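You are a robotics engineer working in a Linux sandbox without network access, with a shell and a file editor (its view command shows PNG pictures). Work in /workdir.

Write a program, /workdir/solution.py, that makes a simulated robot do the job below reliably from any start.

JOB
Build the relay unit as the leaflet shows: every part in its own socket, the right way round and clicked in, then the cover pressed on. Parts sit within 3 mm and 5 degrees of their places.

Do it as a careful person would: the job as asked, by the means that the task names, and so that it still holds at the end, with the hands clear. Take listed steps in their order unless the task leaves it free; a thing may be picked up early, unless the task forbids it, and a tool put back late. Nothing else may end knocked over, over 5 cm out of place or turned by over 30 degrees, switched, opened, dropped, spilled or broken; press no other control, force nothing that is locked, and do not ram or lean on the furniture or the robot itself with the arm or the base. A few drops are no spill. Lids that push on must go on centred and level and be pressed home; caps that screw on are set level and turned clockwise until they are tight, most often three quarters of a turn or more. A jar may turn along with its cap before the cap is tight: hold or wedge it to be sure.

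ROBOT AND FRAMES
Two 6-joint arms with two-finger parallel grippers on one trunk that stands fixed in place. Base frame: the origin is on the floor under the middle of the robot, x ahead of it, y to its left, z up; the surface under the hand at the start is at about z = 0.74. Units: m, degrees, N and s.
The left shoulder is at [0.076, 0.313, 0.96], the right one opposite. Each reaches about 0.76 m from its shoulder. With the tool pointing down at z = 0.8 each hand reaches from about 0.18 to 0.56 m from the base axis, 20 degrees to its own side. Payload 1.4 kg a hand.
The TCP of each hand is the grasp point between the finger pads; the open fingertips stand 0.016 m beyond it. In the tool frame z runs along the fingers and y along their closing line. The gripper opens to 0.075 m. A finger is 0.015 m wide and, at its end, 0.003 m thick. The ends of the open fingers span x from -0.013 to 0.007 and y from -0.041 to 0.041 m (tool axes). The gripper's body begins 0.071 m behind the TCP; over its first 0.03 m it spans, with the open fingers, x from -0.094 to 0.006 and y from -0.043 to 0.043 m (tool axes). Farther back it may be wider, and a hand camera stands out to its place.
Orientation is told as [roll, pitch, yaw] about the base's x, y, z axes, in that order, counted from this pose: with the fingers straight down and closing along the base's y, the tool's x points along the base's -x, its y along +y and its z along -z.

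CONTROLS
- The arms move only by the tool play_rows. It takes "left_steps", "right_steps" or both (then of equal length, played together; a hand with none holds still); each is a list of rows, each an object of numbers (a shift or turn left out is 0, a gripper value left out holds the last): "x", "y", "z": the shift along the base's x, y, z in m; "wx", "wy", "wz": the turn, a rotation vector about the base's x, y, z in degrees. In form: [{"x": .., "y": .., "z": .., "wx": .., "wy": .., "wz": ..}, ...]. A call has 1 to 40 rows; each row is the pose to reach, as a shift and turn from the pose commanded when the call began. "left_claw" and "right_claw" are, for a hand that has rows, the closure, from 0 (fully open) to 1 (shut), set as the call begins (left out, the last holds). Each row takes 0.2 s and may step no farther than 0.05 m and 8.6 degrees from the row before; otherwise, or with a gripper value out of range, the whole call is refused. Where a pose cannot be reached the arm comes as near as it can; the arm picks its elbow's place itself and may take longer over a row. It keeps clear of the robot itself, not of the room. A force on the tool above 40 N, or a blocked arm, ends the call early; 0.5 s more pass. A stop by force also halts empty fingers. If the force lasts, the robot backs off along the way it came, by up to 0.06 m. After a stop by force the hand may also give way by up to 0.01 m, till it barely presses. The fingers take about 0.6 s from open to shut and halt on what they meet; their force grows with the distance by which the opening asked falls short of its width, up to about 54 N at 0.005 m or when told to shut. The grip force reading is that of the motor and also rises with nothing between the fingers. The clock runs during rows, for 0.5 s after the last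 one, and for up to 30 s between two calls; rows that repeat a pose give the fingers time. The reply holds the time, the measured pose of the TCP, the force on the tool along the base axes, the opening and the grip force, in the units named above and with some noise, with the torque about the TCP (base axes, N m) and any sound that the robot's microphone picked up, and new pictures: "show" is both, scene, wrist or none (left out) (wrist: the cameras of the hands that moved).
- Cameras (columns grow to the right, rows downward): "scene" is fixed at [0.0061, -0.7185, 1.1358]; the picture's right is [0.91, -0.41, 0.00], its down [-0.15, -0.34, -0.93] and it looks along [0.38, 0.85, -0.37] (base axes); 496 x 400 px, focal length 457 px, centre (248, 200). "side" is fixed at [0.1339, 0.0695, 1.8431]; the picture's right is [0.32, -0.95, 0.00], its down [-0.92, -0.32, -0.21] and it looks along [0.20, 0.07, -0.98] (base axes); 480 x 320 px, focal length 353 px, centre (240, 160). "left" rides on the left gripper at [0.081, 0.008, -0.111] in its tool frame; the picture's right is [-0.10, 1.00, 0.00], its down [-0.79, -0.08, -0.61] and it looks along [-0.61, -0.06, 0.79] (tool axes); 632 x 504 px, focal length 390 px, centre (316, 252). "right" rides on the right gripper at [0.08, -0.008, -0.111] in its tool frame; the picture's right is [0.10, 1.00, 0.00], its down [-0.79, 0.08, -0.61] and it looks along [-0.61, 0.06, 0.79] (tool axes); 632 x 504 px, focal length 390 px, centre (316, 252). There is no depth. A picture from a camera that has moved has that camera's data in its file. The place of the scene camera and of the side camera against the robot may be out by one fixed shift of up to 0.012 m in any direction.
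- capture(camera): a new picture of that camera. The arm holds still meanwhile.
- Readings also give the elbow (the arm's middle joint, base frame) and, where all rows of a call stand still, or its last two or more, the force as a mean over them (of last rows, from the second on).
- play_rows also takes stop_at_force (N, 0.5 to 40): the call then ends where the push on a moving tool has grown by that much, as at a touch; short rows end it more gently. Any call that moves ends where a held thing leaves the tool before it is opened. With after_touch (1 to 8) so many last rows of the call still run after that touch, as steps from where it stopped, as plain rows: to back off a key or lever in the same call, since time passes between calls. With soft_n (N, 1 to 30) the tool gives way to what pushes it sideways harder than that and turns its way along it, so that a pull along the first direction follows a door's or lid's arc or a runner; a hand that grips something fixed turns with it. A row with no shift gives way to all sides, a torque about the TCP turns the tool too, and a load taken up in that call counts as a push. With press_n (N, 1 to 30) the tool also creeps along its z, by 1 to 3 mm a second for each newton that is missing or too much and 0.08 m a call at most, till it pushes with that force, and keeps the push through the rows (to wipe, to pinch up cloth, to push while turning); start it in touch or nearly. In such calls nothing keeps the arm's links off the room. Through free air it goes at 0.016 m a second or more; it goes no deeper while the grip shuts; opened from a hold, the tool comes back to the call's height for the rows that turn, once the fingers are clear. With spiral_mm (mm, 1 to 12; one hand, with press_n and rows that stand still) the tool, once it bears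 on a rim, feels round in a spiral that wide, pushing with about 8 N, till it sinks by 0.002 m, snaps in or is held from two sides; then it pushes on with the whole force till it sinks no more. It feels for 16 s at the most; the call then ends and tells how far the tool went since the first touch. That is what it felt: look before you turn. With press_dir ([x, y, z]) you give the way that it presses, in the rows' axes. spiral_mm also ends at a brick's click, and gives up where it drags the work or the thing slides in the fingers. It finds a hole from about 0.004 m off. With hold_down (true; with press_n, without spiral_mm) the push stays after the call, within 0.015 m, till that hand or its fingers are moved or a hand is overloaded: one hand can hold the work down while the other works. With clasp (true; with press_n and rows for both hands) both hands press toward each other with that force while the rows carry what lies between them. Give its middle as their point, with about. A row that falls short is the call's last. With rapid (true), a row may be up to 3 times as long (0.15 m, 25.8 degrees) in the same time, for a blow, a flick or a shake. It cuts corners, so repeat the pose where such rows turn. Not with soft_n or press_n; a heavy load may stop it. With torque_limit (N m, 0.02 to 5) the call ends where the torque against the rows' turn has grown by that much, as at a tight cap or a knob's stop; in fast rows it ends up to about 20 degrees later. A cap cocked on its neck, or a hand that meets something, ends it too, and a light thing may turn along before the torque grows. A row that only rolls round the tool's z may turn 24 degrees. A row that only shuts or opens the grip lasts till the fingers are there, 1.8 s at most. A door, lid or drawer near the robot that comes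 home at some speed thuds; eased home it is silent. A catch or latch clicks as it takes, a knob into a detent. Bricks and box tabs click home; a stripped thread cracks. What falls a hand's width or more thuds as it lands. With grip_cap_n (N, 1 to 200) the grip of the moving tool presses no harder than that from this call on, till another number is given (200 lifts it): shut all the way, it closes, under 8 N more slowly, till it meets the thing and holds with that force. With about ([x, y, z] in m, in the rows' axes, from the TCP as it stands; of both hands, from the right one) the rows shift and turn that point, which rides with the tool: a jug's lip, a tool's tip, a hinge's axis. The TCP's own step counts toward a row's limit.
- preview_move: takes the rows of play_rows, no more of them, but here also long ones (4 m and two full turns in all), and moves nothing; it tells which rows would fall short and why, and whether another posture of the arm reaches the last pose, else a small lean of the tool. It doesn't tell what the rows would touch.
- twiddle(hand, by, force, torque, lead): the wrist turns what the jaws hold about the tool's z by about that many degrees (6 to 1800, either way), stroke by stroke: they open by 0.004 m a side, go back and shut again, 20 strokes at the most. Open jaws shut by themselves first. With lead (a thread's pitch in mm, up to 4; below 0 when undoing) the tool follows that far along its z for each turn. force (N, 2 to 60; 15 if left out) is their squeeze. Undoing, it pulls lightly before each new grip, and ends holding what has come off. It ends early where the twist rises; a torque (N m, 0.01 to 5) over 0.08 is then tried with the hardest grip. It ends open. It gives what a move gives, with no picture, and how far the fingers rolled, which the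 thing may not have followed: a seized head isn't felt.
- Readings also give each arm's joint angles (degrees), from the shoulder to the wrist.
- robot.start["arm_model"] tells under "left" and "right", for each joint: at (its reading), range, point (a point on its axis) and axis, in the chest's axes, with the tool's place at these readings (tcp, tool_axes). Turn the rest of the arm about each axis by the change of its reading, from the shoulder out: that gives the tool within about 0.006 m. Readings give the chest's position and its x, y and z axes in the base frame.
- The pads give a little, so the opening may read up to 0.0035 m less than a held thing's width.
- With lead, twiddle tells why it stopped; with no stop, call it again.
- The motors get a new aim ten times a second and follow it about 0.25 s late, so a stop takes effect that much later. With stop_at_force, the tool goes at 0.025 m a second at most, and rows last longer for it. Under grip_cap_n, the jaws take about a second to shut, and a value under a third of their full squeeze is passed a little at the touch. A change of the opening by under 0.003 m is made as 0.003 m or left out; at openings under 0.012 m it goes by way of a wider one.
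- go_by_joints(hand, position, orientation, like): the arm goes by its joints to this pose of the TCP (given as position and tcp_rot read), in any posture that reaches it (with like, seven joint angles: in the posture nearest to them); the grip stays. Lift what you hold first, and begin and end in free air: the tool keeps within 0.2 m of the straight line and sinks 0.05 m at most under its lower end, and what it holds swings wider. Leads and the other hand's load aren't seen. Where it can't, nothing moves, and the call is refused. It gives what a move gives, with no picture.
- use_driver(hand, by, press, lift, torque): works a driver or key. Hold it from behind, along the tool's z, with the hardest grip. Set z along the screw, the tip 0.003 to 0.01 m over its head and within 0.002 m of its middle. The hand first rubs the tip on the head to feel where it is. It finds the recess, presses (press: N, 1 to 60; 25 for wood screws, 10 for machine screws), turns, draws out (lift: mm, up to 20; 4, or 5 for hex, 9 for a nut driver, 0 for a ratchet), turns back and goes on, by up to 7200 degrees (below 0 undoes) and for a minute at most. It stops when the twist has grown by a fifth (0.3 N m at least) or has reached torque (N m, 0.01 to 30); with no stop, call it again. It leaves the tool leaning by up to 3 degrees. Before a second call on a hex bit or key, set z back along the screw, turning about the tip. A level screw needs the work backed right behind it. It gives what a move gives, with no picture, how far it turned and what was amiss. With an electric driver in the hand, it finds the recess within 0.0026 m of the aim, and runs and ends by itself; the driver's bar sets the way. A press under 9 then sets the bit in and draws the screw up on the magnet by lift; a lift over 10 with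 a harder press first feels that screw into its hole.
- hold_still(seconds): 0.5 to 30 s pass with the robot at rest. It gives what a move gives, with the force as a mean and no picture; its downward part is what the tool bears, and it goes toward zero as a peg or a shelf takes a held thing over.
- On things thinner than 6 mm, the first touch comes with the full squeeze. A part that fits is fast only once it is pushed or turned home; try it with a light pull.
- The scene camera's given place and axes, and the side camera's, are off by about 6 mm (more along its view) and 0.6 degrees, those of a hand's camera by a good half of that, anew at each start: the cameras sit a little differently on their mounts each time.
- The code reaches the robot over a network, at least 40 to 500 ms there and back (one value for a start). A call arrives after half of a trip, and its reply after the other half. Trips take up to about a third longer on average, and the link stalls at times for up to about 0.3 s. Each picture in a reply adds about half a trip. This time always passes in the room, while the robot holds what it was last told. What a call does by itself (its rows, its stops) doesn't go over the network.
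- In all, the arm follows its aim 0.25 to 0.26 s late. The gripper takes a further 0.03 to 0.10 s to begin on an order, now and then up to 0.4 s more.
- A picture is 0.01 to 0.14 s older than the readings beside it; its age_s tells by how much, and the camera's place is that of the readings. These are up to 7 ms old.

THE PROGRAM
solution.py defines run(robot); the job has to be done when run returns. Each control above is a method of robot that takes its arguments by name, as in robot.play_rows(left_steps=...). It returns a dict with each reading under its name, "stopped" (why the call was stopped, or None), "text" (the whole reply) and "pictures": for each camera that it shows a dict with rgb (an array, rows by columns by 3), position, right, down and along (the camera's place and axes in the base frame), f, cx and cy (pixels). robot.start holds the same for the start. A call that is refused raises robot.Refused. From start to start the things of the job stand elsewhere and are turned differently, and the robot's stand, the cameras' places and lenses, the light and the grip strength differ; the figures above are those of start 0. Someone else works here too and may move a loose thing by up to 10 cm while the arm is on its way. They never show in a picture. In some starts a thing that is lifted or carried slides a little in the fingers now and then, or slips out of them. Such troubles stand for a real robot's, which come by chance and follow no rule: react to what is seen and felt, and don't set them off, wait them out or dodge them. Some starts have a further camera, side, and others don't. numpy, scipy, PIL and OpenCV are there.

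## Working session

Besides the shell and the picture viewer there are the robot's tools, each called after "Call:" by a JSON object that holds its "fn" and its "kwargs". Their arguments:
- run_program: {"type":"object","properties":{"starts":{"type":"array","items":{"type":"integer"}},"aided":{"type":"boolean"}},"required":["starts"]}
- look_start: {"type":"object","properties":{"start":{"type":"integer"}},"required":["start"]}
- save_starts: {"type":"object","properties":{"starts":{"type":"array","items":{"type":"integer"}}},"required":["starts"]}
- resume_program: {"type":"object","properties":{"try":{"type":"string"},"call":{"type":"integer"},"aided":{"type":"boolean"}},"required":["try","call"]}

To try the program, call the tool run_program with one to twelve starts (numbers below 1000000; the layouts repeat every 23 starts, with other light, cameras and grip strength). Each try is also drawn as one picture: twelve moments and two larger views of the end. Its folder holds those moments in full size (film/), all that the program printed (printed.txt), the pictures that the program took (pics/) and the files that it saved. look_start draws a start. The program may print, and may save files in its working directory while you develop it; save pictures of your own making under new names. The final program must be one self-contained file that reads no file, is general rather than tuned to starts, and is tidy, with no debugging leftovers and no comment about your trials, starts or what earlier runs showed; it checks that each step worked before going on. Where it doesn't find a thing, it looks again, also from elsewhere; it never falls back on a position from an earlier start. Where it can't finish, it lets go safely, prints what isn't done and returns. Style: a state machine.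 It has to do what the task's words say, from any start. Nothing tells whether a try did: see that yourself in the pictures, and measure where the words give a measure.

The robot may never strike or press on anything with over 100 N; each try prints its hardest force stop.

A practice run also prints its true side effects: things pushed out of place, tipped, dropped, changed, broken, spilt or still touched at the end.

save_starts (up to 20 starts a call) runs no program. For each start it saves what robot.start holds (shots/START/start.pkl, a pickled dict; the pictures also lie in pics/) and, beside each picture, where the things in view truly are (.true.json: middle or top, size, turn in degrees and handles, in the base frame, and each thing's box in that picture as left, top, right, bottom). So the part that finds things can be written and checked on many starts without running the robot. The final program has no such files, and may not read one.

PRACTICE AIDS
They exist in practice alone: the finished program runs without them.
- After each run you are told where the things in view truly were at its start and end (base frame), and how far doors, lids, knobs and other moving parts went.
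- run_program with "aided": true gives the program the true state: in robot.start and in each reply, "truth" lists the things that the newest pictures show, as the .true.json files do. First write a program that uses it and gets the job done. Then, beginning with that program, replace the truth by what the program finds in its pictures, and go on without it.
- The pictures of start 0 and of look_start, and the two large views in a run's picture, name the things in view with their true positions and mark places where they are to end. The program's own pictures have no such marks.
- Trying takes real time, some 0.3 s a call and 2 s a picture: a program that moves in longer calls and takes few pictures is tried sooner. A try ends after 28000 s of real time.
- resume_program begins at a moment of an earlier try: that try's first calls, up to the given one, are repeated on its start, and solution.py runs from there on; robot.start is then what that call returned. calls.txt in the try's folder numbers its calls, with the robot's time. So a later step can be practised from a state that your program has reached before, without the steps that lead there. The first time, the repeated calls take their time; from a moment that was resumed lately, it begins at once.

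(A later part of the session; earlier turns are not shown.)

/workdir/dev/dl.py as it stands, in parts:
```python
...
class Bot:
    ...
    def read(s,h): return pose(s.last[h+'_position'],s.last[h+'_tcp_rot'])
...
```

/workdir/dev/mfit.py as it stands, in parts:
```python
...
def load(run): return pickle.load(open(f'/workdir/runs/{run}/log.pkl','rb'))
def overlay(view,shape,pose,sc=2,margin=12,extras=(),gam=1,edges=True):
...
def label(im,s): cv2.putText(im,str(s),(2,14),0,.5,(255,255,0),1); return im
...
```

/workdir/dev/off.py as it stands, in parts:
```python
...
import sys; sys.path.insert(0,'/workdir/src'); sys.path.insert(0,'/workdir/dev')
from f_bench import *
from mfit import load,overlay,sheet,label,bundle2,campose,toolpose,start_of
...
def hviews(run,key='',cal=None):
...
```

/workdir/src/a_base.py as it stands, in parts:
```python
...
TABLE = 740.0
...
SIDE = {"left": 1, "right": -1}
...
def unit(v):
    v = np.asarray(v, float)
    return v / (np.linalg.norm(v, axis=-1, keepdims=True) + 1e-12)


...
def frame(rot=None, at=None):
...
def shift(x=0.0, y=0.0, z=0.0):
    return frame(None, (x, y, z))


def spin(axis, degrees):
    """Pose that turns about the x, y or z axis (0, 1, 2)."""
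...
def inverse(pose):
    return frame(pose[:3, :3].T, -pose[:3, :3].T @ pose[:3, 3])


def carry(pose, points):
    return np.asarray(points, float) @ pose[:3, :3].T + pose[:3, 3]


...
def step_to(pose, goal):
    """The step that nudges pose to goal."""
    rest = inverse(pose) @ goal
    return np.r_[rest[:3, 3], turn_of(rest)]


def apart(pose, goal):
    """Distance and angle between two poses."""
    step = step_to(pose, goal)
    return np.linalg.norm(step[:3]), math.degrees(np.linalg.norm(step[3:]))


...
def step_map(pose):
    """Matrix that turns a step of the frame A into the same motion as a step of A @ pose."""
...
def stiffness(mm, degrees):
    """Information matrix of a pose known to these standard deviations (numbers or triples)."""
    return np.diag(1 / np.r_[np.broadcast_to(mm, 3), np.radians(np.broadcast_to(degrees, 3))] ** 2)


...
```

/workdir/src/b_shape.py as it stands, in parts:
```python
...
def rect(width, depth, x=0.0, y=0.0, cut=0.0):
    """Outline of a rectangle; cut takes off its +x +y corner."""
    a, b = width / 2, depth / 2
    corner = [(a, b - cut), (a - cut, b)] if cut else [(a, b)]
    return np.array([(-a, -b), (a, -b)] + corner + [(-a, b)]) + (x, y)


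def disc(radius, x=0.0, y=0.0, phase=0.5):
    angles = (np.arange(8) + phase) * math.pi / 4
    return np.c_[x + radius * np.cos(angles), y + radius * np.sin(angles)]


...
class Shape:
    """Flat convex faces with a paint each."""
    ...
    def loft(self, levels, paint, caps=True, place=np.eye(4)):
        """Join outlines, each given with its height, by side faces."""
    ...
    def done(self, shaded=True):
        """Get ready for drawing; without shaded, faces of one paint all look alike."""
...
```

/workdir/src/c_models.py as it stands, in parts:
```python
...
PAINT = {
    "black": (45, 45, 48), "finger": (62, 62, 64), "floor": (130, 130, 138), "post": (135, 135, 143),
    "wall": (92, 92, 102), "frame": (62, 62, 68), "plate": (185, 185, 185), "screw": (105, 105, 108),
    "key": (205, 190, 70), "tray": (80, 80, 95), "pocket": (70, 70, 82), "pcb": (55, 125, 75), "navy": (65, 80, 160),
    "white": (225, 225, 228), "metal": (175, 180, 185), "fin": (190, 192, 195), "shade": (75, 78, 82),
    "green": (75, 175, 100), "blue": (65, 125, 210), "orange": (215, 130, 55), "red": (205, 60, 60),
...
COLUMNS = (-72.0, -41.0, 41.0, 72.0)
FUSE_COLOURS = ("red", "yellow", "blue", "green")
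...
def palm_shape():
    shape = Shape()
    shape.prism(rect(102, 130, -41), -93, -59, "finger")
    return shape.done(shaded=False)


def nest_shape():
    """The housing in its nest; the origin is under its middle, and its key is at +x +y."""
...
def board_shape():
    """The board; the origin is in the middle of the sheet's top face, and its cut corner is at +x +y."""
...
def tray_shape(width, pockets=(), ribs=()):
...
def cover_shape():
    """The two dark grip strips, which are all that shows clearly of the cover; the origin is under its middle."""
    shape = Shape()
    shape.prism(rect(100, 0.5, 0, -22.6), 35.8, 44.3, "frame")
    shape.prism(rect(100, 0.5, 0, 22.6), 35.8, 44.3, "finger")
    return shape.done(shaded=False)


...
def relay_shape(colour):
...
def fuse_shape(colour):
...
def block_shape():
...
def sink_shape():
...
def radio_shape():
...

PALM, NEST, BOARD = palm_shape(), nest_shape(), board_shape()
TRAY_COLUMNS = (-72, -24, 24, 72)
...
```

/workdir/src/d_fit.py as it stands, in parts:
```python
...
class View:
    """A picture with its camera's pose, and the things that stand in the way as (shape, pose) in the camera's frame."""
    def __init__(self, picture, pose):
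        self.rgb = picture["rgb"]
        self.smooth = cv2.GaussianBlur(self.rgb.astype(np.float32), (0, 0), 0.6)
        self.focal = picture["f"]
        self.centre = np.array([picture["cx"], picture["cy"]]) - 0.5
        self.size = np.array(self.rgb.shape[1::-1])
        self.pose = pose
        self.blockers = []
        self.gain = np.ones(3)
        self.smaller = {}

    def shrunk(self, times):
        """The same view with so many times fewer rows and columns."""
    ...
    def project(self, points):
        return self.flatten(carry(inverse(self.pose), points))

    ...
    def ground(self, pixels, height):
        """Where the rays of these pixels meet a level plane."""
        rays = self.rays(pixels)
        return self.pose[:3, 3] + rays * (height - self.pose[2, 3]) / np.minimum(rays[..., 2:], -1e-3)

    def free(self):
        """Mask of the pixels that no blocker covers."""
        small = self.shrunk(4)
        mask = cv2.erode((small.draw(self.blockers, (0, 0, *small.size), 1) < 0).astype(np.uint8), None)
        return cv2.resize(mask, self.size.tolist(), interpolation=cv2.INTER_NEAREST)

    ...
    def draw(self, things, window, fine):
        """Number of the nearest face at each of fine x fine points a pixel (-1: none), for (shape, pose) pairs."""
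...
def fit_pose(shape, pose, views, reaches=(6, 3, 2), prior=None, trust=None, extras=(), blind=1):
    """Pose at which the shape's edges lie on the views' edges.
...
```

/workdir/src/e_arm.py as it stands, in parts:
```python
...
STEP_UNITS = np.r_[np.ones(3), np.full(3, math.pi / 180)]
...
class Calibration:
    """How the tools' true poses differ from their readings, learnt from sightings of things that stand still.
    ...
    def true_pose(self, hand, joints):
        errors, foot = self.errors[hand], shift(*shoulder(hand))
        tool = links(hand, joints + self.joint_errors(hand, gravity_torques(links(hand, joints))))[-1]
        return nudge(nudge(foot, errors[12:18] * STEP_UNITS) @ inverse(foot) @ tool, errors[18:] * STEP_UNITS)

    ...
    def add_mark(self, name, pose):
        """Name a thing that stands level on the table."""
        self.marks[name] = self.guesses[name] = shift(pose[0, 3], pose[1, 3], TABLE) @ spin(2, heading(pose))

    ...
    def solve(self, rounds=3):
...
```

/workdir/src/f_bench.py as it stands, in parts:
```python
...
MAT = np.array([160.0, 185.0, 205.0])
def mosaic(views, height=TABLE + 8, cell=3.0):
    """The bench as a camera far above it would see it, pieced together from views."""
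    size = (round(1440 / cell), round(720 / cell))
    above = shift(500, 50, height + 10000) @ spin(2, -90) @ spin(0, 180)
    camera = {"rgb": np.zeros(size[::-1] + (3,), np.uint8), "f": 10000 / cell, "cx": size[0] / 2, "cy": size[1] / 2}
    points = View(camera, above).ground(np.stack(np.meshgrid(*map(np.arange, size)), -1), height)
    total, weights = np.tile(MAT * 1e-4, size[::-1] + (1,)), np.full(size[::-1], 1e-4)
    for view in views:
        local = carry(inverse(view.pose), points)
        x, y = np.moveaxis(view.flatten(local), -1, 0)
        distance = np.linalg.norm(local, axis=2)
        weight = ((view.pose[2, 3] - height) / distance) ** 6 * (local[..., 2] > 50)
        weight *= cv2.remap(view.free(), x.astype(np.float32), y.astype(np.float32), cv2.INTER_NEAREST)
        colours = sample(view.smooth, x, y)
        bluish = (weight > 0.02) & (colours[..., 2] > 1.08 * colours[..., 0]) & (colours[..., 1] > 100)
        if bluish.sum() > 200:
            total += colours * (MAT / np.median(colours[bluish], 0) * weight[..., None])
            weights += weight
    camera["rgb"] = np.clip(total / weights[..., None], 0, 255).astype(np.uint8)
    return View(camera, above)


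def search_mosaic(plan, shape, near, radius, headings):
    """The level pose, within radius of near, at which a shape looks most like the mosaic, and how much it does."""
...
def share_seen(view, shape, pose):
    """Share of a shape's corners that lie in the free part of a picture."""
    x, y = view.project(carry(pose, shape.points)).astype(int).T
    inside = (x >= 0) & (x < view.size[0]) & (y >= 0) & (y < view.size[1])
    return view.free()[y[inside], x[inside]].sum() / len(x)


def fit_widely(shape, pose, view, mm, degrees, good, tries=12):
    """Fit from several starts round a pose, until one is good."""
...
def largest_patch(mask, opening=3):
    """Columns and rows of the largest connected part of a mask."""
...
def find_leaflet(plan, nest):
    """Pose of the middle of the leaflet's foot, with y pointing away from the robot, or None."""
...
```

View /workdir/view/a.png

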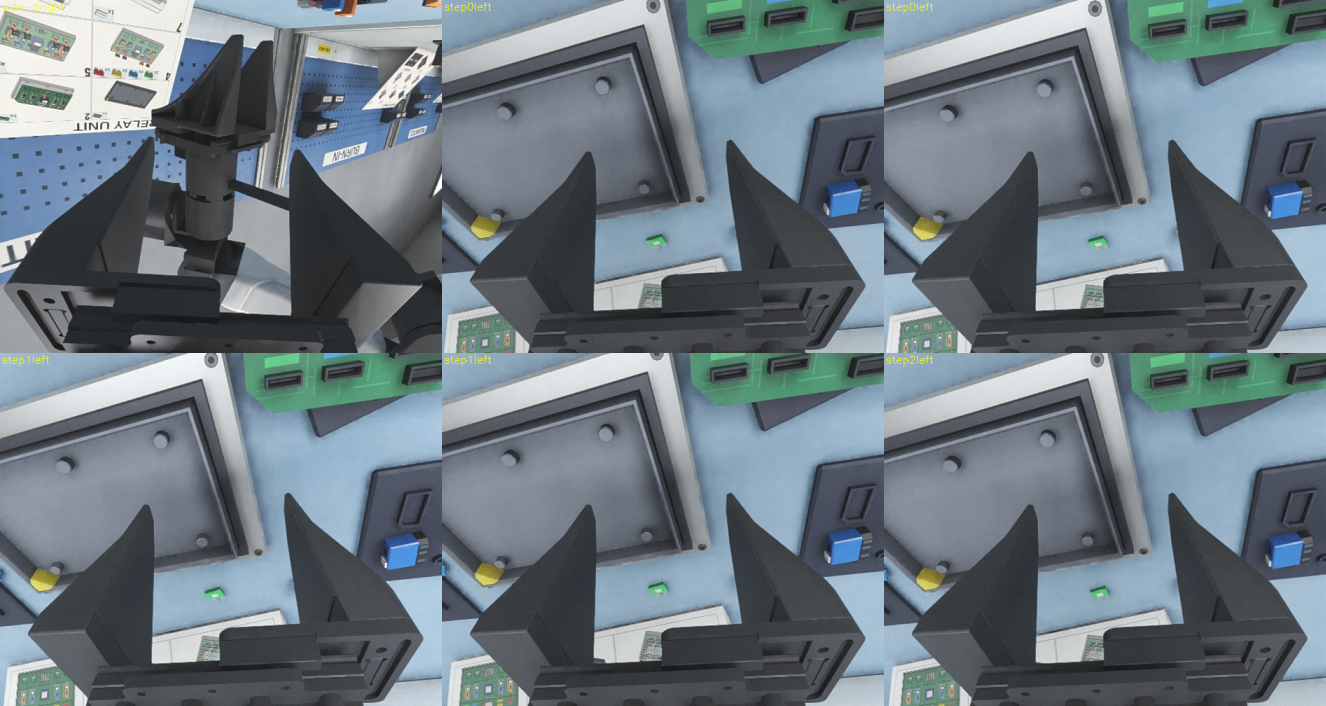

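```bash
cd /workdir; python - <<'E'
s=open('src/b_shape.py').read()
s+='''

class Solid:
    """A convex body for collision checks, given by the four corners of its foot and the four of its top."""

    SIDES = np.array([(0, 3, 2, 1), (4, 5, 6, 7), (0, 1, 5, 4), (1, 2, 6, 5), (2, 3, 7, 6), (3, 0, 4, 7)])

    def __init__(self, corners):
        self.corners = corners
        sides = corners[self.SIDES]
        self.normals = unit(np.cross(sides[:, 2] - sides[:, 0], sides[:, 3] - sides[:, 1]))
        self.offsets = (sides * self.normals[:, None]).sum(2).max(1)
        self.low, self.high = corners.min(0), corners.max(0)

    def at(self, pose):
        return Solid(carry(pose, self.corners))

    def distance(self, points):
        """A lower bound of the distance of points from the body; inside it is below 0."""
        return (self.normals @ points.T - self.offsets[:, None]).max(0)

    def skin(self, spacing):
        """Points on its surface."""
        counts = [math.ceil(max(np.linalg.norm(self.corners[a] - self.corners[b]) for a, b in pairs) / spacing) + 1
                  for pairs in (((0, 1), (4, 5)), ((0, 3), (4, 7)), ((0, 4), (2, 6)))]
        grid = np.array(list(itertools.product(*(np.linspace(0, 1, count) for count in counts))))
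        u, v, w = grid[((grid == 0) | (grid == 1)).any(1)].T
        ring = np.c_[(1 - u) * (1 - v), u * (1 - v), u * v, (1 - u) * v]
        return np.c_[ring * (1 - w)[:, None], ring * w[:, None]] @ self.corners


def taper(foot, low, top, high):
    return Solid(np.r_[np.c_[foot, np.full(4, low)], np.c_[top, np.full(4, high)]])


def box(width, depth, low, high, x=0.0, y=0.0):
    return taper(rect(width, depth, x, y), low, rect(width, depth, x, y), high)


def fence(outer, inner, low, high):
    """Four walls between two rectangles, each given by its width and depth."""
    (a, b), (c, d) = outer, inner
    return ([box((a - c) / 2, b, low, high, side * (a + c) / 4) for side in (-1, 1)]
            + [box(a, (b - d) / 2, low, high, 0, side * (b + d) / 4) for side in (-1, 1)])


def clearance(points, slack, solids, far=15.0):
    """For each set of points: how far the nearest, less its slack, stays from the solids (far at the most)."""
    count, size = points.shape[:2]
    flat, slack = points.reshape(-1, 3), np.broadcast_to(slack, (count, size)).ravel()
    least = np.full(count, far)
    lows, highs = np.ascontiguousarray(flat.T - (slack + far)), np.ascontiguousarray(flat.T + (slack + far))
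    low, high = lows.min(1, initial=1e9), highs.max(1, initial=-1e9)
    for solid in solids:
        if (solid.low < high).all() and (solid.high > low).all():
            near = np.nonzero((lows[0] < solid.high[0]) & (highs[0] > solid.low[0]) & (lows[2] < solid.high[2]))[0]
            near = near[(lows[1, near] < solid.high[1]) & (highs[1, near] > solid.low[1])]
            np.minimum.at(least, near // size, solid.distance(flat[near]) - slack[near])
    return least
'''
open('src/b_shape.py','w').write(s)
s=open('src/c_models.py').read()
s=s[:s.index('PALM, NEST, BOARD =')]+'''class Kind:
    """A sort of thing: what it looks like, the room it takes, and the (axis, box) pairs across which it can be held."""

    def __init__(self, name, shape, solids, grips=(), colour=None, symmetric=False):
        self.name, self.shape, self.solids, self.grips, self.colour = name, shape, solids, grips, colour
        self.twins = [np.eye(4), spin(2, 180)][:1 + symmetric]
        self.radius = np.linalg.norm(shape.high - shape.low) / 2
        self.small = self.radius < 30
        self.skin = np.concatenate([solid.skin(6 if self.small else 14) for solid in solids])


def tray_kind(name, width, pockets=(), ribs=()):
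    solids = [box(width, 130.4, 0, 8)] + [box(10, 110, 8, 16, x) for x in ribs]
    solids += [box(*np.ptp(bore, axis=0) + 4, 8, 11.5, *(bore.min(0) + bore.max(0)) / 2) for bore in pockets]
    return Kind(name, tray_shape(width, pockets, ribs), solids)


def relay_kind(colour):
    whole, body = box(13, 29, 0, 31.5), box(13, 29, 7.3, 30.4)
    return Kind(colour + " relay", relay_shape(colour), [whole], [(0, body), (1, body)], colour)


def fuse_kind(colour):
    body = box(19, 4.5, 6.6, 19)
    return Kind(colour + " fuse", fuse_shape(colour), [body, box(14.7, 0.8, 0, 6.6)], [(0, body), (1, body)], colour, True)


def block_kind():
    body = box(16, 14, 6.4, 19)
    return Kind("terminal block", block_shape(), [body, box(15.25, 8.15, 0, 6.4, 0, 1.05)], [(0, body), (1, body)], "green")


def sink_kind():
    body = box(32, 20, 4, 20)
    return Kind("heat sink", sink_shape(), [body, box(27.2, 4.2, 0, 4)], [(0, body), (1, body)], "fin", True)


def radio_kind():
    can, sheet, pins = box(24.5, 19.3, 6.9, 14.4, -3.8), box(36, 22, 5, 6.9), box(27.8, 17.9, 0, 5)
    grips = [(0, can), (1, can), (0, sheet), (1, sheet), (1, box(15.85, 17.9, 0, 5, -4))]
    return Kind("radio module", radio_shape(), [can, sheet, pins], grips, "red")


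def board_kind():
    handle = box(27.9, 23.9, 0, 23.9)
    solids = [box(184, 114, -1.9, 0), handle, box(33, 12, 0, 5.3, 0, -41), box(33, 23, 0, 6.2, 0, 39)]
    for x in COLUMNS:
        solids += [box(17.4, 33.2, 0, 8.1, x), box(19.5, 6.4, 0, 7.1, x, 39), box(20.1, 13, 0, 7.1, x, -41)]
    return Kind("board", board_shape(), solids, [(0, handle), (1, handle)])


PALM = palm_shape()
NEST = Kind("nest", nest_shape(), [box(239.8, 169.9, 0, 10), box(208.8, 138.7, 10, 17)]
            + fence((192, 122.1), (184.5, 114.5), 17, 27.6))
TRAY_COLUMNS = (-72, -24, 24, 72)
LEFT_TRAY = tray_kind("left tray", 210.4, [rect(14.2, 30, x, -28, 3.9) for x in TRAY_COLUMNS] + [
    rect(29.4, 5.4, -45, 29), rect(17.4, 5.4, -49, 43), disc(2.4, 33.5, 36), disc(2.4, 56.5, 36)])
RIGHT_TRAY = tray_kind("right tray", 210.4, [rect(15.5, 2.4, x, -31) for x in TRAY_COLUMNS]
                       + [rect(16.1, 9, x, 30, 2.8) for x in TRAY_COLUMNS])
REST = tray_kind("rest", 200.4, ribs=(-62, 62))
RELAYS = {colour: relay_kind(colour) for colour in ("orange", "blue")}
FUSES = {colour: fuse_kind(colour) for colour in FUSE_COLOURS}
BLOCK, SINK, RADIO, BOARD = block_kind(), sink_kind(), radio_kind(), board_kind()
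COVER = Kind("cover", cover_shape(), [box(198, 128, 0, 28), box(191, 45.6, 28, 46)], [(1, box(100, 45.6, 30, 46))],
             symmetric=True)
SMALL_KINDS = [*RELAYS.values(), *FUSES.values(), BLOCK, SINK, RADIO]


def leaflet_kind():
    foot, top = rect(424, 200, 0, 100), rect(424, 47, 0, 176.5)
    shape = Shape()
    shape.loft([(foot, 0), (top, 272)], "paper")
    return Kind("leaflet", shape.done(), [taper(foot, 0, top, 272)])


LEAFLET = leaflet_kind()
'''
open('src/c_models.py','w').write(s)
E
cat > src/g_parts.py <<'E'
from f_bench import *

# ----------------------------------------------------------------------------- recognising the small parts

RESTING = [np.eye(4), spin(0, 180), spin(0, 90), spin(1, 90), spin(0, -90), spin(1, -90)]
# For paints without a colour: least and most brightness, play in tint (fixed and by brightness), weight.
NEUTRAL = {"black": (0, 78, 14, 0.0, 0.6), "white": (115, 300, 4, 0.11, 0.5), "metal": (50, 300, 4, 0.2, 0.3),
           "fin": (70, 300, 4, 0.16, 0.4), "shade": (0, 170, 6, 0.16, 0.4)}


def soft(x):
    return 0.5 + 0.5 * np.tanh(x / 2)


def grey_and_tint(rgb):
    """Brightness and the two components of colour."""
    red, green, blue = np.moveaxis(np.asarray(rgb, np.float32), -1, 0)
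    return (red + green + blue) / 3, (2 * red - green - blue) * 0.408, (green - blue) * 0.707


def likeness(rgb, paint):
    """How much colours look like a paint in some light, from 0 to 1."""
    grey, u, v = grey_and_tint(rgb)
    if paint in NEUTRAL:
        low, high, play, share, _ = NEUTRAL[paint]
        tint = (u * u + v * v) / (play + share * grey) ** 2
        return soft((grey - low + 20) / 10) * soft((high - grey) / 10) * np.exp(-0.5 * tint)
    level, a, b = grey_and_tint(PAINT[paint])
    size = math.hypot(a, b)
    along, across = (u * a + v * b) / size, (v * a - u * b) / size
    return np.exp(-0.5 * (across / (4 + 0.17 * np.abs(along))) ** 2) * soft((along - 8 - 0.3 * grey * size / level) / 4)


def expected_paints(view, things, window):
    """Number in PAINT of the paint that known things show at each pixel: -1 for none, -2 behind a blocker."""
    back, names = inverse(view.pose), list(PAINT)
    table = [names.index(paint) for shape, _ in things for paint in shape.paints]
    table += [-2] * sum(len(shape.paints) for shape, _ in view.blockers) + [-1]
    return np.array(table)[view.draw([(shape, back @ pose) for shape, pose in things] + view.blockers, window, 1)]


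def widen(mask, by):
    return cv2.dilate(mask.astype(np.uint8), np.ones((2 * by + 1, 2 * by + 1), np.uint8)) > 0


class Evidence:
    """For each pixel round a spot of a view: how much more it looks like a paint than like the known things there."""

    def __init__(self, view, middle, radius, things):
        distance = np.linalg.norm(middle - view.pose[:3, 3])
        self.view = view = view.shrunk(max(1, round(view.focal * radius / distance / 30)))
        self.area = (view.focal / max(carry(inverse(view.pose), middle)[2], 30.0)) ** 2
        self.spot, reach = view.project(middle), 1.7 * radius * math.sqrt(self.area) + 3
        low, high = np.clip([self.spot - reach, self.spot + reach], 0, view.size).astype(int)
        self.window, self.maps = (*low, *high), {}
        self.valid = (high - low > reach).all()
        if not self.valid:
            return
        self.rgb = view.smooth[low[1]:high[1], low[0]:high[0]] / view.gain.astype(np.float32)
        paints = expected_paints(view, things, self.window)
        self.free = ~widen(paints == -2, 1)
        rows, columns = np.indices(paints.shape)
        outside = np.hypot(columns + low[0] - self.spot[0], rows + low[1] - self.spot[1]) > 0.62 * reach
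        self.usual = np.zeros(paints.shape, np.float32)
        for paint in np.unique(paints[self.free]):
            own = (paints == paint) & self.free
            samples, near = self.rgb[own & outside], widen(own, 2)
            if len(samples) < 5:
                samples = np.array([MAT if paint < 0 else list(PAINT.values())[paint]], np.float32)
            self.usual[near] = np.maximum(self.usual[near], self.alike(self.rgb[near], samples[::len(samples) // 24 + 1] + 1))

    @staticmethod
    def alike(colours, samples):
        """How well colours pass for the samples, in the same light or in a shadow."""
        dots, powers = colours @ samples.T, (samples ** 2).sum(1)
        scale = np.clip(dots / powers, 0.6, 1.08)
        gaps = (colours ** 2).sum(1, keepdims=True) - 2 * scale * dots + scale ** 2 * powers
        return np.minimum(1, 3 * (np.exp(-0.5 * gaps / 6 ** 2) * np.minimum(scale, 1) ** 3).mean(1))

    def of(self, paint):
        if paint not in self.maps:
            weight = NEUTRAL[paint][-1] if paint in NEUTRAL else 0.6
            self.maps[paint] = (np.log((weight * likeness(self.rgb, paint) + 0.03) / (self.usual + 0.03)) - 0.4) * self.free
        return self.maps[paint]

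    def layers(self, shape, pose, fine):
        """The shape's paints, and for each the share of every pixel that it covers."""
        paints = list(dict.fromkeys(shape.paints))
        faces = self.view.draw([(shape, inverse(self.view.pose) @ pose)], self.window, fine)
        table = np.eye(len(paints) + 1, len(paints), dtype=np.float32)[[paints.index(p) for p in shape.paints] + [-1]]
        return paints, cv2.resize(table[faces], self.free.shape[::-1], interpolation=cv2.INTER_AREA)

    def score(self, shape, pose):
        """Evidence for a shape at a pose, in square mm."""
        paints, layers = self.layers(shape, pose, 2)
        return sum((self.of(paint) * layers[..., i]).sum() for i, paint in enumerate(paints)) / self.area

    def slide(self, shape, pose):
        """The best score over level shifts of a shape, and the pose that has it."""
        paints, layers = self.layers(shape, pose, 1)
        left, top, width, height = cv2.boundingRect((layers.sum(2) > 0).astype(np.uint8))
        if width == 0:
            return -1e9, pose
        field = np.dstack([self.of(paint) for paint in paints]).astype(np.float32)
        scores = cv2.matchTemplate(field, layers[top:top + height, left:left + width], cv2.TM_CCORR)
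        _, score, _, spot = cv2.minMaxLoc(scores)
        middle = carry(pose, shape.middle)
        moved = self.view.ground(self.view.project(middle) + spot - (left, top), middle[2])
        return score / self.area, shift(*moved - middle) @ pose


def resting_poses(kind, evidence, floor, keep):
    """The likeliest ways in which a part may lie at the evidence's spot."""
    shape, tried, kept = kind.shape, [], []
    for number, face in enumerate(RESTING[:6 if len(kind.twins) == 1 else 4]):
        for yaw in range(0, 360 // (len(kind.twins) if number < 2 else 1), 20):
            rot = (spin(2, yaw) @ face)[:3, :3]
            middle = evidence.view.ground(evidence.spot, floor - ((shape.points - shape.middle) @ rot[2]).min())
            tried.append(evidence.slide(shape, frame(rot, middle - rot @ shape.middle)))
    for _, pose in sorted(tried, key=lambda pair: -pair[0]):
        if len(kept) < keep and all(apart(pose, other)[1] > 25 for other in kept):
            kept.append(pose)
    return kept


def about_middle(kind, pose, mm, degrees):
    """Covariance of a pose whose middle and turn are known to these deviations along and about the base's axes."""
    level = step_map(shift(*-carry(pose, kind.shape.middle)) @ pose)
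    return level @ np.linalg.inv(stiffness(mm, degrees)) @ level.T


class Guess:
    """One way of explaining a part: its kind, its pose with covariance, and its evidence from the views so far."""

    def __init__(self, kind, pose, doubt):
        self.kind, self.pose, self.doubt = kind, pose, doubt
        self.score, self.quality = 0.0, 0.0

    def follow(self, view, evidence, error, slide):
        """Take in a view whose camera is known to error mm."""
        shape = self.kind.shape
        doubt = self.doubt + about_middle(self.kind, self.pose, error, 0.4 * error)
        starts = [self.pose, evidence.slide(shape, self.pose)[1]] if slide else [self.pose]
        starts = starts[:1] if apart(starts[0], starts[-1])[0] < 1.5 else starts
        fits = [fit_pose(shape, start, [view], (6, 3, 2), self.pose, np.linalg.inv(doubt)) for start in starts]
        scores = [evidence.score(shape, fit.pose) + EDGE_WORTH * self.kind.radius * (fit.quality - 0.7) for fit in fits]
        fit = fits[int(np.argmax(scores))]
        self.pose, self.quality, self.score = fit.pose, fit.quality, self.score + max(scores)
        self.doubt = np.linalg.inv(np.linalg.inv(doubt) + fit.info / 4)
        return self


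EDGE_WORTH = 60.0
E
cat > src/h_scene.py <<'E'
from g_parts import *

# ----------------------------------------------------------------------------- what is where


class Thing:
    def __init__(self, kind, pose):
        self.kind, self.pose = kind, pose
        self.seated = False

    @property
    def middle(self):
        return carry(self.pose, self.kind.shape.middle)

    def solids(self):
        return [solid.at(self.pose) for solid in self.kind.solids]


def balance(view):
    """Set a view's colour gain from the mat in it; tell whether it showed enough of the mat."""
    colours = view.smooth[::4, ::4][view.free()[::4, ::4] > 0]
    red, green, blue = colours.T
    colours = colours[(blue > 1.08 * red) & (blue < 1.7 * red) & (green > 100)]
    if len(colours) > 1500:
        gain = np.median(colours, 0) / MAT
        view.gain = gain / math.sqrt(gain.mean())
    return len(colours) > 1500


class Scene:
    """The fixtures on the bench and the loose things, as far as they are known."""

    TRAYS = ((LEFT_TRAY, 70, 283), (RIGHT_TRAY, 65, -278), (REST, -129, 277))

    def __init__(self):
        self.calibration = Calibration()
        self.fixtures, self.things, self.mat = {}, [], None

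    def everything(self, but=()):
        return [thing for thing in [*self.fixtures.values(), *self.things] if thing not in but]

    def shapes(self, but=()):
        return [(thing.kind.shape, thing.pose) for thing in self.everything(but)]

    def solids(self, but=()):
        return [solid for thing in self.everything(but) for solid in thing.solids()]

    def floor(self, point):
        """Height of what a part would lie on at a point."""
        heights = np.arange(TABLE + 60, TABLE, -0.5)
        line = np.c_[np.tile(point[:2], (len(heights), 1)), heights]
        solids = self.solids([thing for thing in self.things if thing.kind.small])
        inside = np.min([solid.distance(line) for solid in solids], 0) <= 0
        return heights[inside][0] if inside.any() else TABLE

    def place_views(self, views):
        for view in views:
            view.tool = self.calibration.true_pose(view.hand, view.joints)
            view.pose = view.tool @ inverse(view.mount)

    def recalibrate(self, views):
        self.calibration.solve()
        self.place_views(views)
        for name, pose in self.calibration.marks.items():
            self.fixtures[name].pose = pose

    def sight(self, view, name, mm, tries, pose=None):
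        """Find a fixture in a view, if enough of it is there, and note it for the calibration."""
        fixture = self.fixtures[name]
        shape, pose = fixture.kind.shape, fixture.pose if pose is None else pose
        if name in view.sighted or share_seen(view, shape, pose) < 0.55:
            return
        fit = fit_widely(shape, pose, view, mm, mm / 4, 0.8, tries)
        if fit.quality > (0.77 if fixture.kind is NEST else 0.7) and fit.count > 100:
            view.sighted.append(name)
            self.calibration.sight(name, view, fit)

    def add_fixture(self, kind, pose):
        self.calibration.add_mark(kind.name, pose)
        self.fixtures[kind.name] = Thing(kind, self.calibration.marks[kind.name])

    def find_nest(self, views):
        """Find the nest and get a first calibration of both arms from it."""
        headings = range(-110, -69, 4)
        pose, score = search_mosaic(mosaic(views), NEST.shape, (480, 40, TABLE), 200, headings)
        if score < 0.35:
            return False
        self.add_fixture(NEST, pose)
        for hand in SIDE:
            own = sorted((view for view in views if view.hand == hand), key=lambda view: -share_seen(view, NEST.shape, pose))
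            for view in own[:4]:
                known = any(other.sighted for other in own)
                guess = None if known else search_mosaic(mosaic([view]), NEST.shape, pose[:3, 3], 70, headings)[0]
                self.sight(view, "nest", 4 if known else 8, 4 if known else 10, guess)
                self.recalibrate(views)
        return all(any(view.sighted for view in views if view.hand == hand) for hand in SIDE)

    def find_fixtures(self, views):
        """Find the trays, the board's rest, the leaflet and the mat's outline, and calibrate on them."""
        nest, plan = self.fixtures["nest"].pose, mosaic(views)
        for kind, x, y in self.TRAYS:
            pose, score = search_mosaic(plan, kind.shape, nest[:3, 3] + (x, y, 0), 80, range(-120, -59, 3))
            if score > 0.45:
                self.add_fixture(kind, pose)
        for view in views:
            for name in self.calibration.marks:
                self.sight(view, name, 3, 2)
            self.recalibrate(views)
        plan = mosaic(views, TABLE)
        leaflet = find_leaflet(plan, nest)
        if leaflet is None:
            leaflet = shift(nest[0, 3] + 185, nest[1, 3], TABLE) @ spin(2, -90)
        self.fixtures["leaflet"] = Thing(LEAFLET, leaflet)
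        grey, u, v = grey_and_tint(plan.smooth)
        level, a, b = grey_and_tint(MAT)
        matte = (np.hypot(u / grey - a / level, v / grey - b / level) < 0.07) & (grey > 0.7 * level) & plan.covered
        self.mat = cv2.convexHull(plan.ground(largest_patch(matte, 5), TABLE)[:, :2].astype(np.float32))

    def on_mat(self, point):
        """How far inside the mat's outline a point lies."""
        return cv2.pointPolygonTest(self.mat, (float(point[0]), float(point[1])), True)

    def blobs(self, view, but=()):
        """Patches of a part's colour that no known thing explains, as (area, colour, point on the bench)."""
        small = view.shrunk(2)
        paints = expected_paints(small, self.shapes(but), (0, 0, *small.size))
        rgb, names = small.smooth / small.gain, list(PAINT)
        hidden = widen((paints == -2) | (paints == names.index("paper")), 3)
        masks = {}
        for colour in ("orange", "blue", "red", "yellow", "green"):
            similar = np.nonzero(likeness(list(PAINT.values()), colour) > 0.02)[0]
            masks[colour] = (likeness(rgb, colour) > 0.55) & ~widen(np.isin(paints, similar), 3) & ~hidden
        grey = cv2.cvtColor(view.smooth, cv2.COLOR_RGB2GRAY)
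        ripple = cv2.resize(np.abs(grey - cv2.GaussianBlur(grey, (0, 0), 1.5)), paints.shape[::-1], interpolation=cv2.INTER_AREA)
        plain = ~widen(np.any(list(masks.values()), 0) | hidden, 2) & ~widen(cv2.Laplacian(paints.astype(np.float32), -1) != 0, 1)
        masks["fin"] = cv2.blur(((ripple > 3) & plain & (likeness(rgb, "metal") > 0.3)).astype(np.float32), (7, 7)) > 0.5
        found = []
        for colour, mask in masks.items():
            _, _, stats, centres = cv2.connectedComponentsWithStats(cv2.morphologyEx(mask.astype(np.uint8), cv2.MORPH_CLOSE, None))
            for (*_, pixels), centre in zip(stats[1:], centres[1:]):
                point = small.ground(centre, TABLE + 10)
                distance = np.linalg.norm(point - view.pose[:3, 3])
                area = pixels * (carry(inverse(view.pose), point)[2] / small.focal) ** 2
                if 35 < area < 2500 and pixels > 8 and distance < 650 and self.on_mat(point) > -15:
                    found.append((area, colour, point))
        return found
E
python - <<'E'
s=open('/workdir/src/f_bench.py').read()
s=s.replace("""    return View(camera, above)


def search""","""    plan = View(camera, above)
    plan.covered = weights > 0.002
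    return plan


def search""")
open('/workdir/src/f_bench.py','w').write(s)
s=open('/workdir/src/d_fit.py').read()
s=s.replace("        self.smaller = {}\n","        self.smaller = {}\n        self.sighted = []\n")
open('/workdir/src/d_fit.py','w').write(s)
s=open('/workdir/dev/off.py').read()
s=s.replace("from f_bench import *","from h_scene import *")
open('/workdir/dev/off.py','w').write(s)
E
cd dev; cat > t19.py <<'E'
from off import *
import json,glob
def truth(s):
    T={}
    for f in glob.glob(f'/workdir/shots/{s}/pics/*.true.json'):
        d=json.load(open(f))
        for t in (d if isinstance(d,list) else d['things']): T[t['name'],tuple(t['centre'])]=t
    return list(T.values())
if __name__=='__main__':
  for s in map(int,sys.argv[1:]):
    t0=time.time(); sc=Scene(); V=hviews(f'006_start{s}','',sc.calibration)
    for v in V: balance(v)
    ok=sc.find_nest(V); t1=time.time()
    if not ok: print(s,'no nest'); continue
    sc.find_fixtures(V); c=sc.calibration
    res=np.array([step_to(c.marks[n],c.true_pose(h,j)@seen)/STEP_UNITS for n,h,j,seen,*_ in c.sightings])
    print(s,'%.0f %.0fs'%(t1-t0,time.time()-t1),{(n[:2],h[0]):sum(1 for x in c.sightings if x[:2]==(n,h)) for n in c.marks for h in SIDE}.values(),'rms',np.sqrt((res**2).mean(0)),'max',np.abs(res[:,:3]).max().round(1))
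    pickle.dump(sc,open(f'sc_{s}.pkl','wb'))
E
python t19.py 0 1 2 3 4 5 > a.txt & python t19.py 6 7 8 9 10 11; wait; cat a.txt
```

```text
6 2 3s dict_values([2, 4, 0, 1, 2, 4, 0, 0]) rms [1.25 1.46 1.41 0.38 0.16 0.12] max 4.4
7 2 3s dict_values([6, 2, 3, 0, 2, 5, 5, 0]) rms [1.18 1.6  2.27 0.96 0.45 0.29] max 8.7
8 2 2s dict_values([4, 3, 5, 1, 1, 6, 0, 0]) rms [0.95 1.3  1.85 0.71 0.61 0.38] max 4.3
9 2 3s dict_values([4, 4, 4, 1, 1, 6, 0, 0]) rms [0.97 0.71 0.68 0.21 0.26 0.22] max 2.0
10 2 2s dict_values([4, 4, 3, 1, 0, 5, 0, 0]) rms [0.75 1.05 0.76 0.19 0.15 0.16] max 3.2
11 2 2s dict_values([2, 5, 6, 1, 1, 5, 4, 0]) rms [0.77 1.21 1.29 0.39 0.33 0.23] max 4.1
0 no nest
1 2 3s dict_values([3, 3, 6, 1, 1, 6, 1, 0]) rms [0.66 0.73 0.89 0.32 0.19 0.14] max 3.3
2 2 3s dict_values([5, 2, 7, 1, 3, 7, 2, 0]) rms [0.86 1.53 2.39 1.01 0.32 0.22] max 10.7
3 2 3s dict_values([6, 1, 2, 1, 2, 8, 1, 0]) rms [0.97 1.32 2.03 0.83 0.56 0.29] max 5.5
4 3 3s dict_values([2, 5, 3, 1, 1, 5, 0, 0]) rms [0.95 1.32 1.2  0.36 0.25 0.12] max 4.6
5 2 3s dict_values([2, 5, 2, 0, 1, 5, 1, 0]) rms [2.09 2.07 7.34 0.28 6.1  2.47] max 29.3
```

```bash
cd /workdir/dev; cat > t20.py <<'E'
from off import *
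R={}
for s in range(1,12):
    sc=pickle.load(open(f'sc_{s}.pkl','rb')); c=sc.calibration
    for n,h,j,seen,w,_ in c.sightings:
        m=step_to(c.marks[n],c.true_pose(h,j)@seen); R.setdefault(n,[]).append(np.r_[m/STEP_UNITS,m@w@m,np.sqrt(np.diag(np.linalg.inv(w)))/STEP_UNITS])
    print(s,[(n[:2],(c.marks[n][2,3]-TABLE).round(1).item()) for n in c.marks],end=';')
for n,r in R.items():
    r=np.array(r); print('\n',n,len(r),'median',np.median(r[:,:6],0),'mad',1.48*np.median(np.abs(r[:,:6]),0),'\n  chi',np.percentile(r[:,6],[50,75,90,100]),'sd',np.median(r[:,7:],0),end='')
sc=Scene(); V=hviews('006_start0','',sc.calibration)
for v in V: balance(v)
sc.find_nest(V); pose=sc.fixtures['nest'].pose; print(pose[:3,3]); 
print([(v.hand[0],round(float(share_seen(v,NEST.shape,pose)),2),len(v.sighted)) for v in V])
sc=pickle.load(open('sc_2.pkl','rb')); V=hviews('006_start2','',sc.calibration); ims=[]
for n,h,j,seen,w,_ in sc.calibration.sightings:
    if n!='nest':
        v=[v for v in V if v.hand==h and np.allclose(v.joints,j)][0]; m=step_to(sc.calibration.marks[n],v.tool@seen)
        im=overlay(v,sc.fixtures[n].kind.shape,v.tool@seen,2); im=cv2.resize(im,None,fx=440/max(im.shape),fy=440/max(im.shape),interpolation=cv2.INTER_AREA); ims.append((m@w@m,label(im,(m/STEP_UNITS).round(1))))
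sheet([i for _,i in sorted(ims,key=lambda a:-a[0])[:6]],3)
E
python t20.py
```

```text
1 [('ne', 1.2), ('le', -0.6), ('ri', -0.2), ('re', -0.8)];2 [('ne', 1.3), ('le', -1.2), ('ri', -0.3), ('re', -0.3)];3 [('ne', 1.0), ('le', -0.4), ('ri', -0.4), ('re', -0.2)];4 [('ne', 1.2), ('le', -1.0), ('ri', -0.1), ('re', 0.0)];5 [('ne', 0.9), ('le', -0.3), ('ri', -1.0), ('re', 0.3)];6 [('ne', 1.3), ('le', -0.6), ('ri', -0.6), ('re', 0.0)];7 [('ne', 1.4), ('le', -0.5), ('ri', -0.8), ('re', -0.3)];8 [('ne', 1.4), ('le', -0.5), ('ri', -0.8), ('re', 0.0)];9 [('ne', 1.3), ('le', -1.1), ('ri', -0.1), ('re', 0.0)];10 [('ne', 1.3), ('le', -0.6), ('ri', -0.6), ('re', 0.0)];11 [('ne', 1.8), ('le', -1.0), ('ri', -0.5), ('re', -0.5)];
 nest 78 median [ 0.03  0.24 -0.09  0.08 -0.04 -0.02] mad [0.59 0.54 0.5  0.2  0.13 0.11] 
  chi [  2.49   6.06   8.64 220.09] sd [0.59 0.67 0.78 0.21 0.2  0.16]
 right tray 77 median [-0.05 -0.07  0.04 -0.06 -0.01  0.  ] mad [1.05 0.86 0.96 0.42 0.21 0.18] 
  chi [ 4.62  9.84 19.31 68.75] sd [0.57 0.83 0.96 0.28 0.32 0.26]
 left tray 50 median [-0.04  0.02 -0.06 -0.13  0.07  0.03] mad [0.93 0.66 0.52 0.33 0.21 0.16] 
  chi [ 5.19 11.71 20.99 42.73] sd [0.55 0.68 0.77 0.26 0.26 0.21]
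 rest 14 median [ 0.35  0.08 -0.14  0.14  0.31  0.07] mad [0.57 0.31 1.85 0.76 0.82 0.33] 
  chi [   6.17   27.64  101.52 4243.51] sd [0.53 0.57 0.92 0.39 0.36 0.19][ 486.   -107.12  740.  ]
[('r', 0.68, 0), ('l', 0.08, 0), ('r', 0.45, 0), ('l', 0.0, 0), ('r', 0.76, 0), ('l', 0.48, 0), ('r', 0.68, 0), ('l', 0.23, 0), ('r', 0.83, 0), ('l', 0.06, 0), ('r', 0.73, 0), ('l', 0.0, 0), ('r', 0.51, 0), ('l', 0.13, 0), ('r', 0.05, 0), ('l', 0.87, 0), ('r', 0.9, 0), ('l', 0.36, 0)]
```

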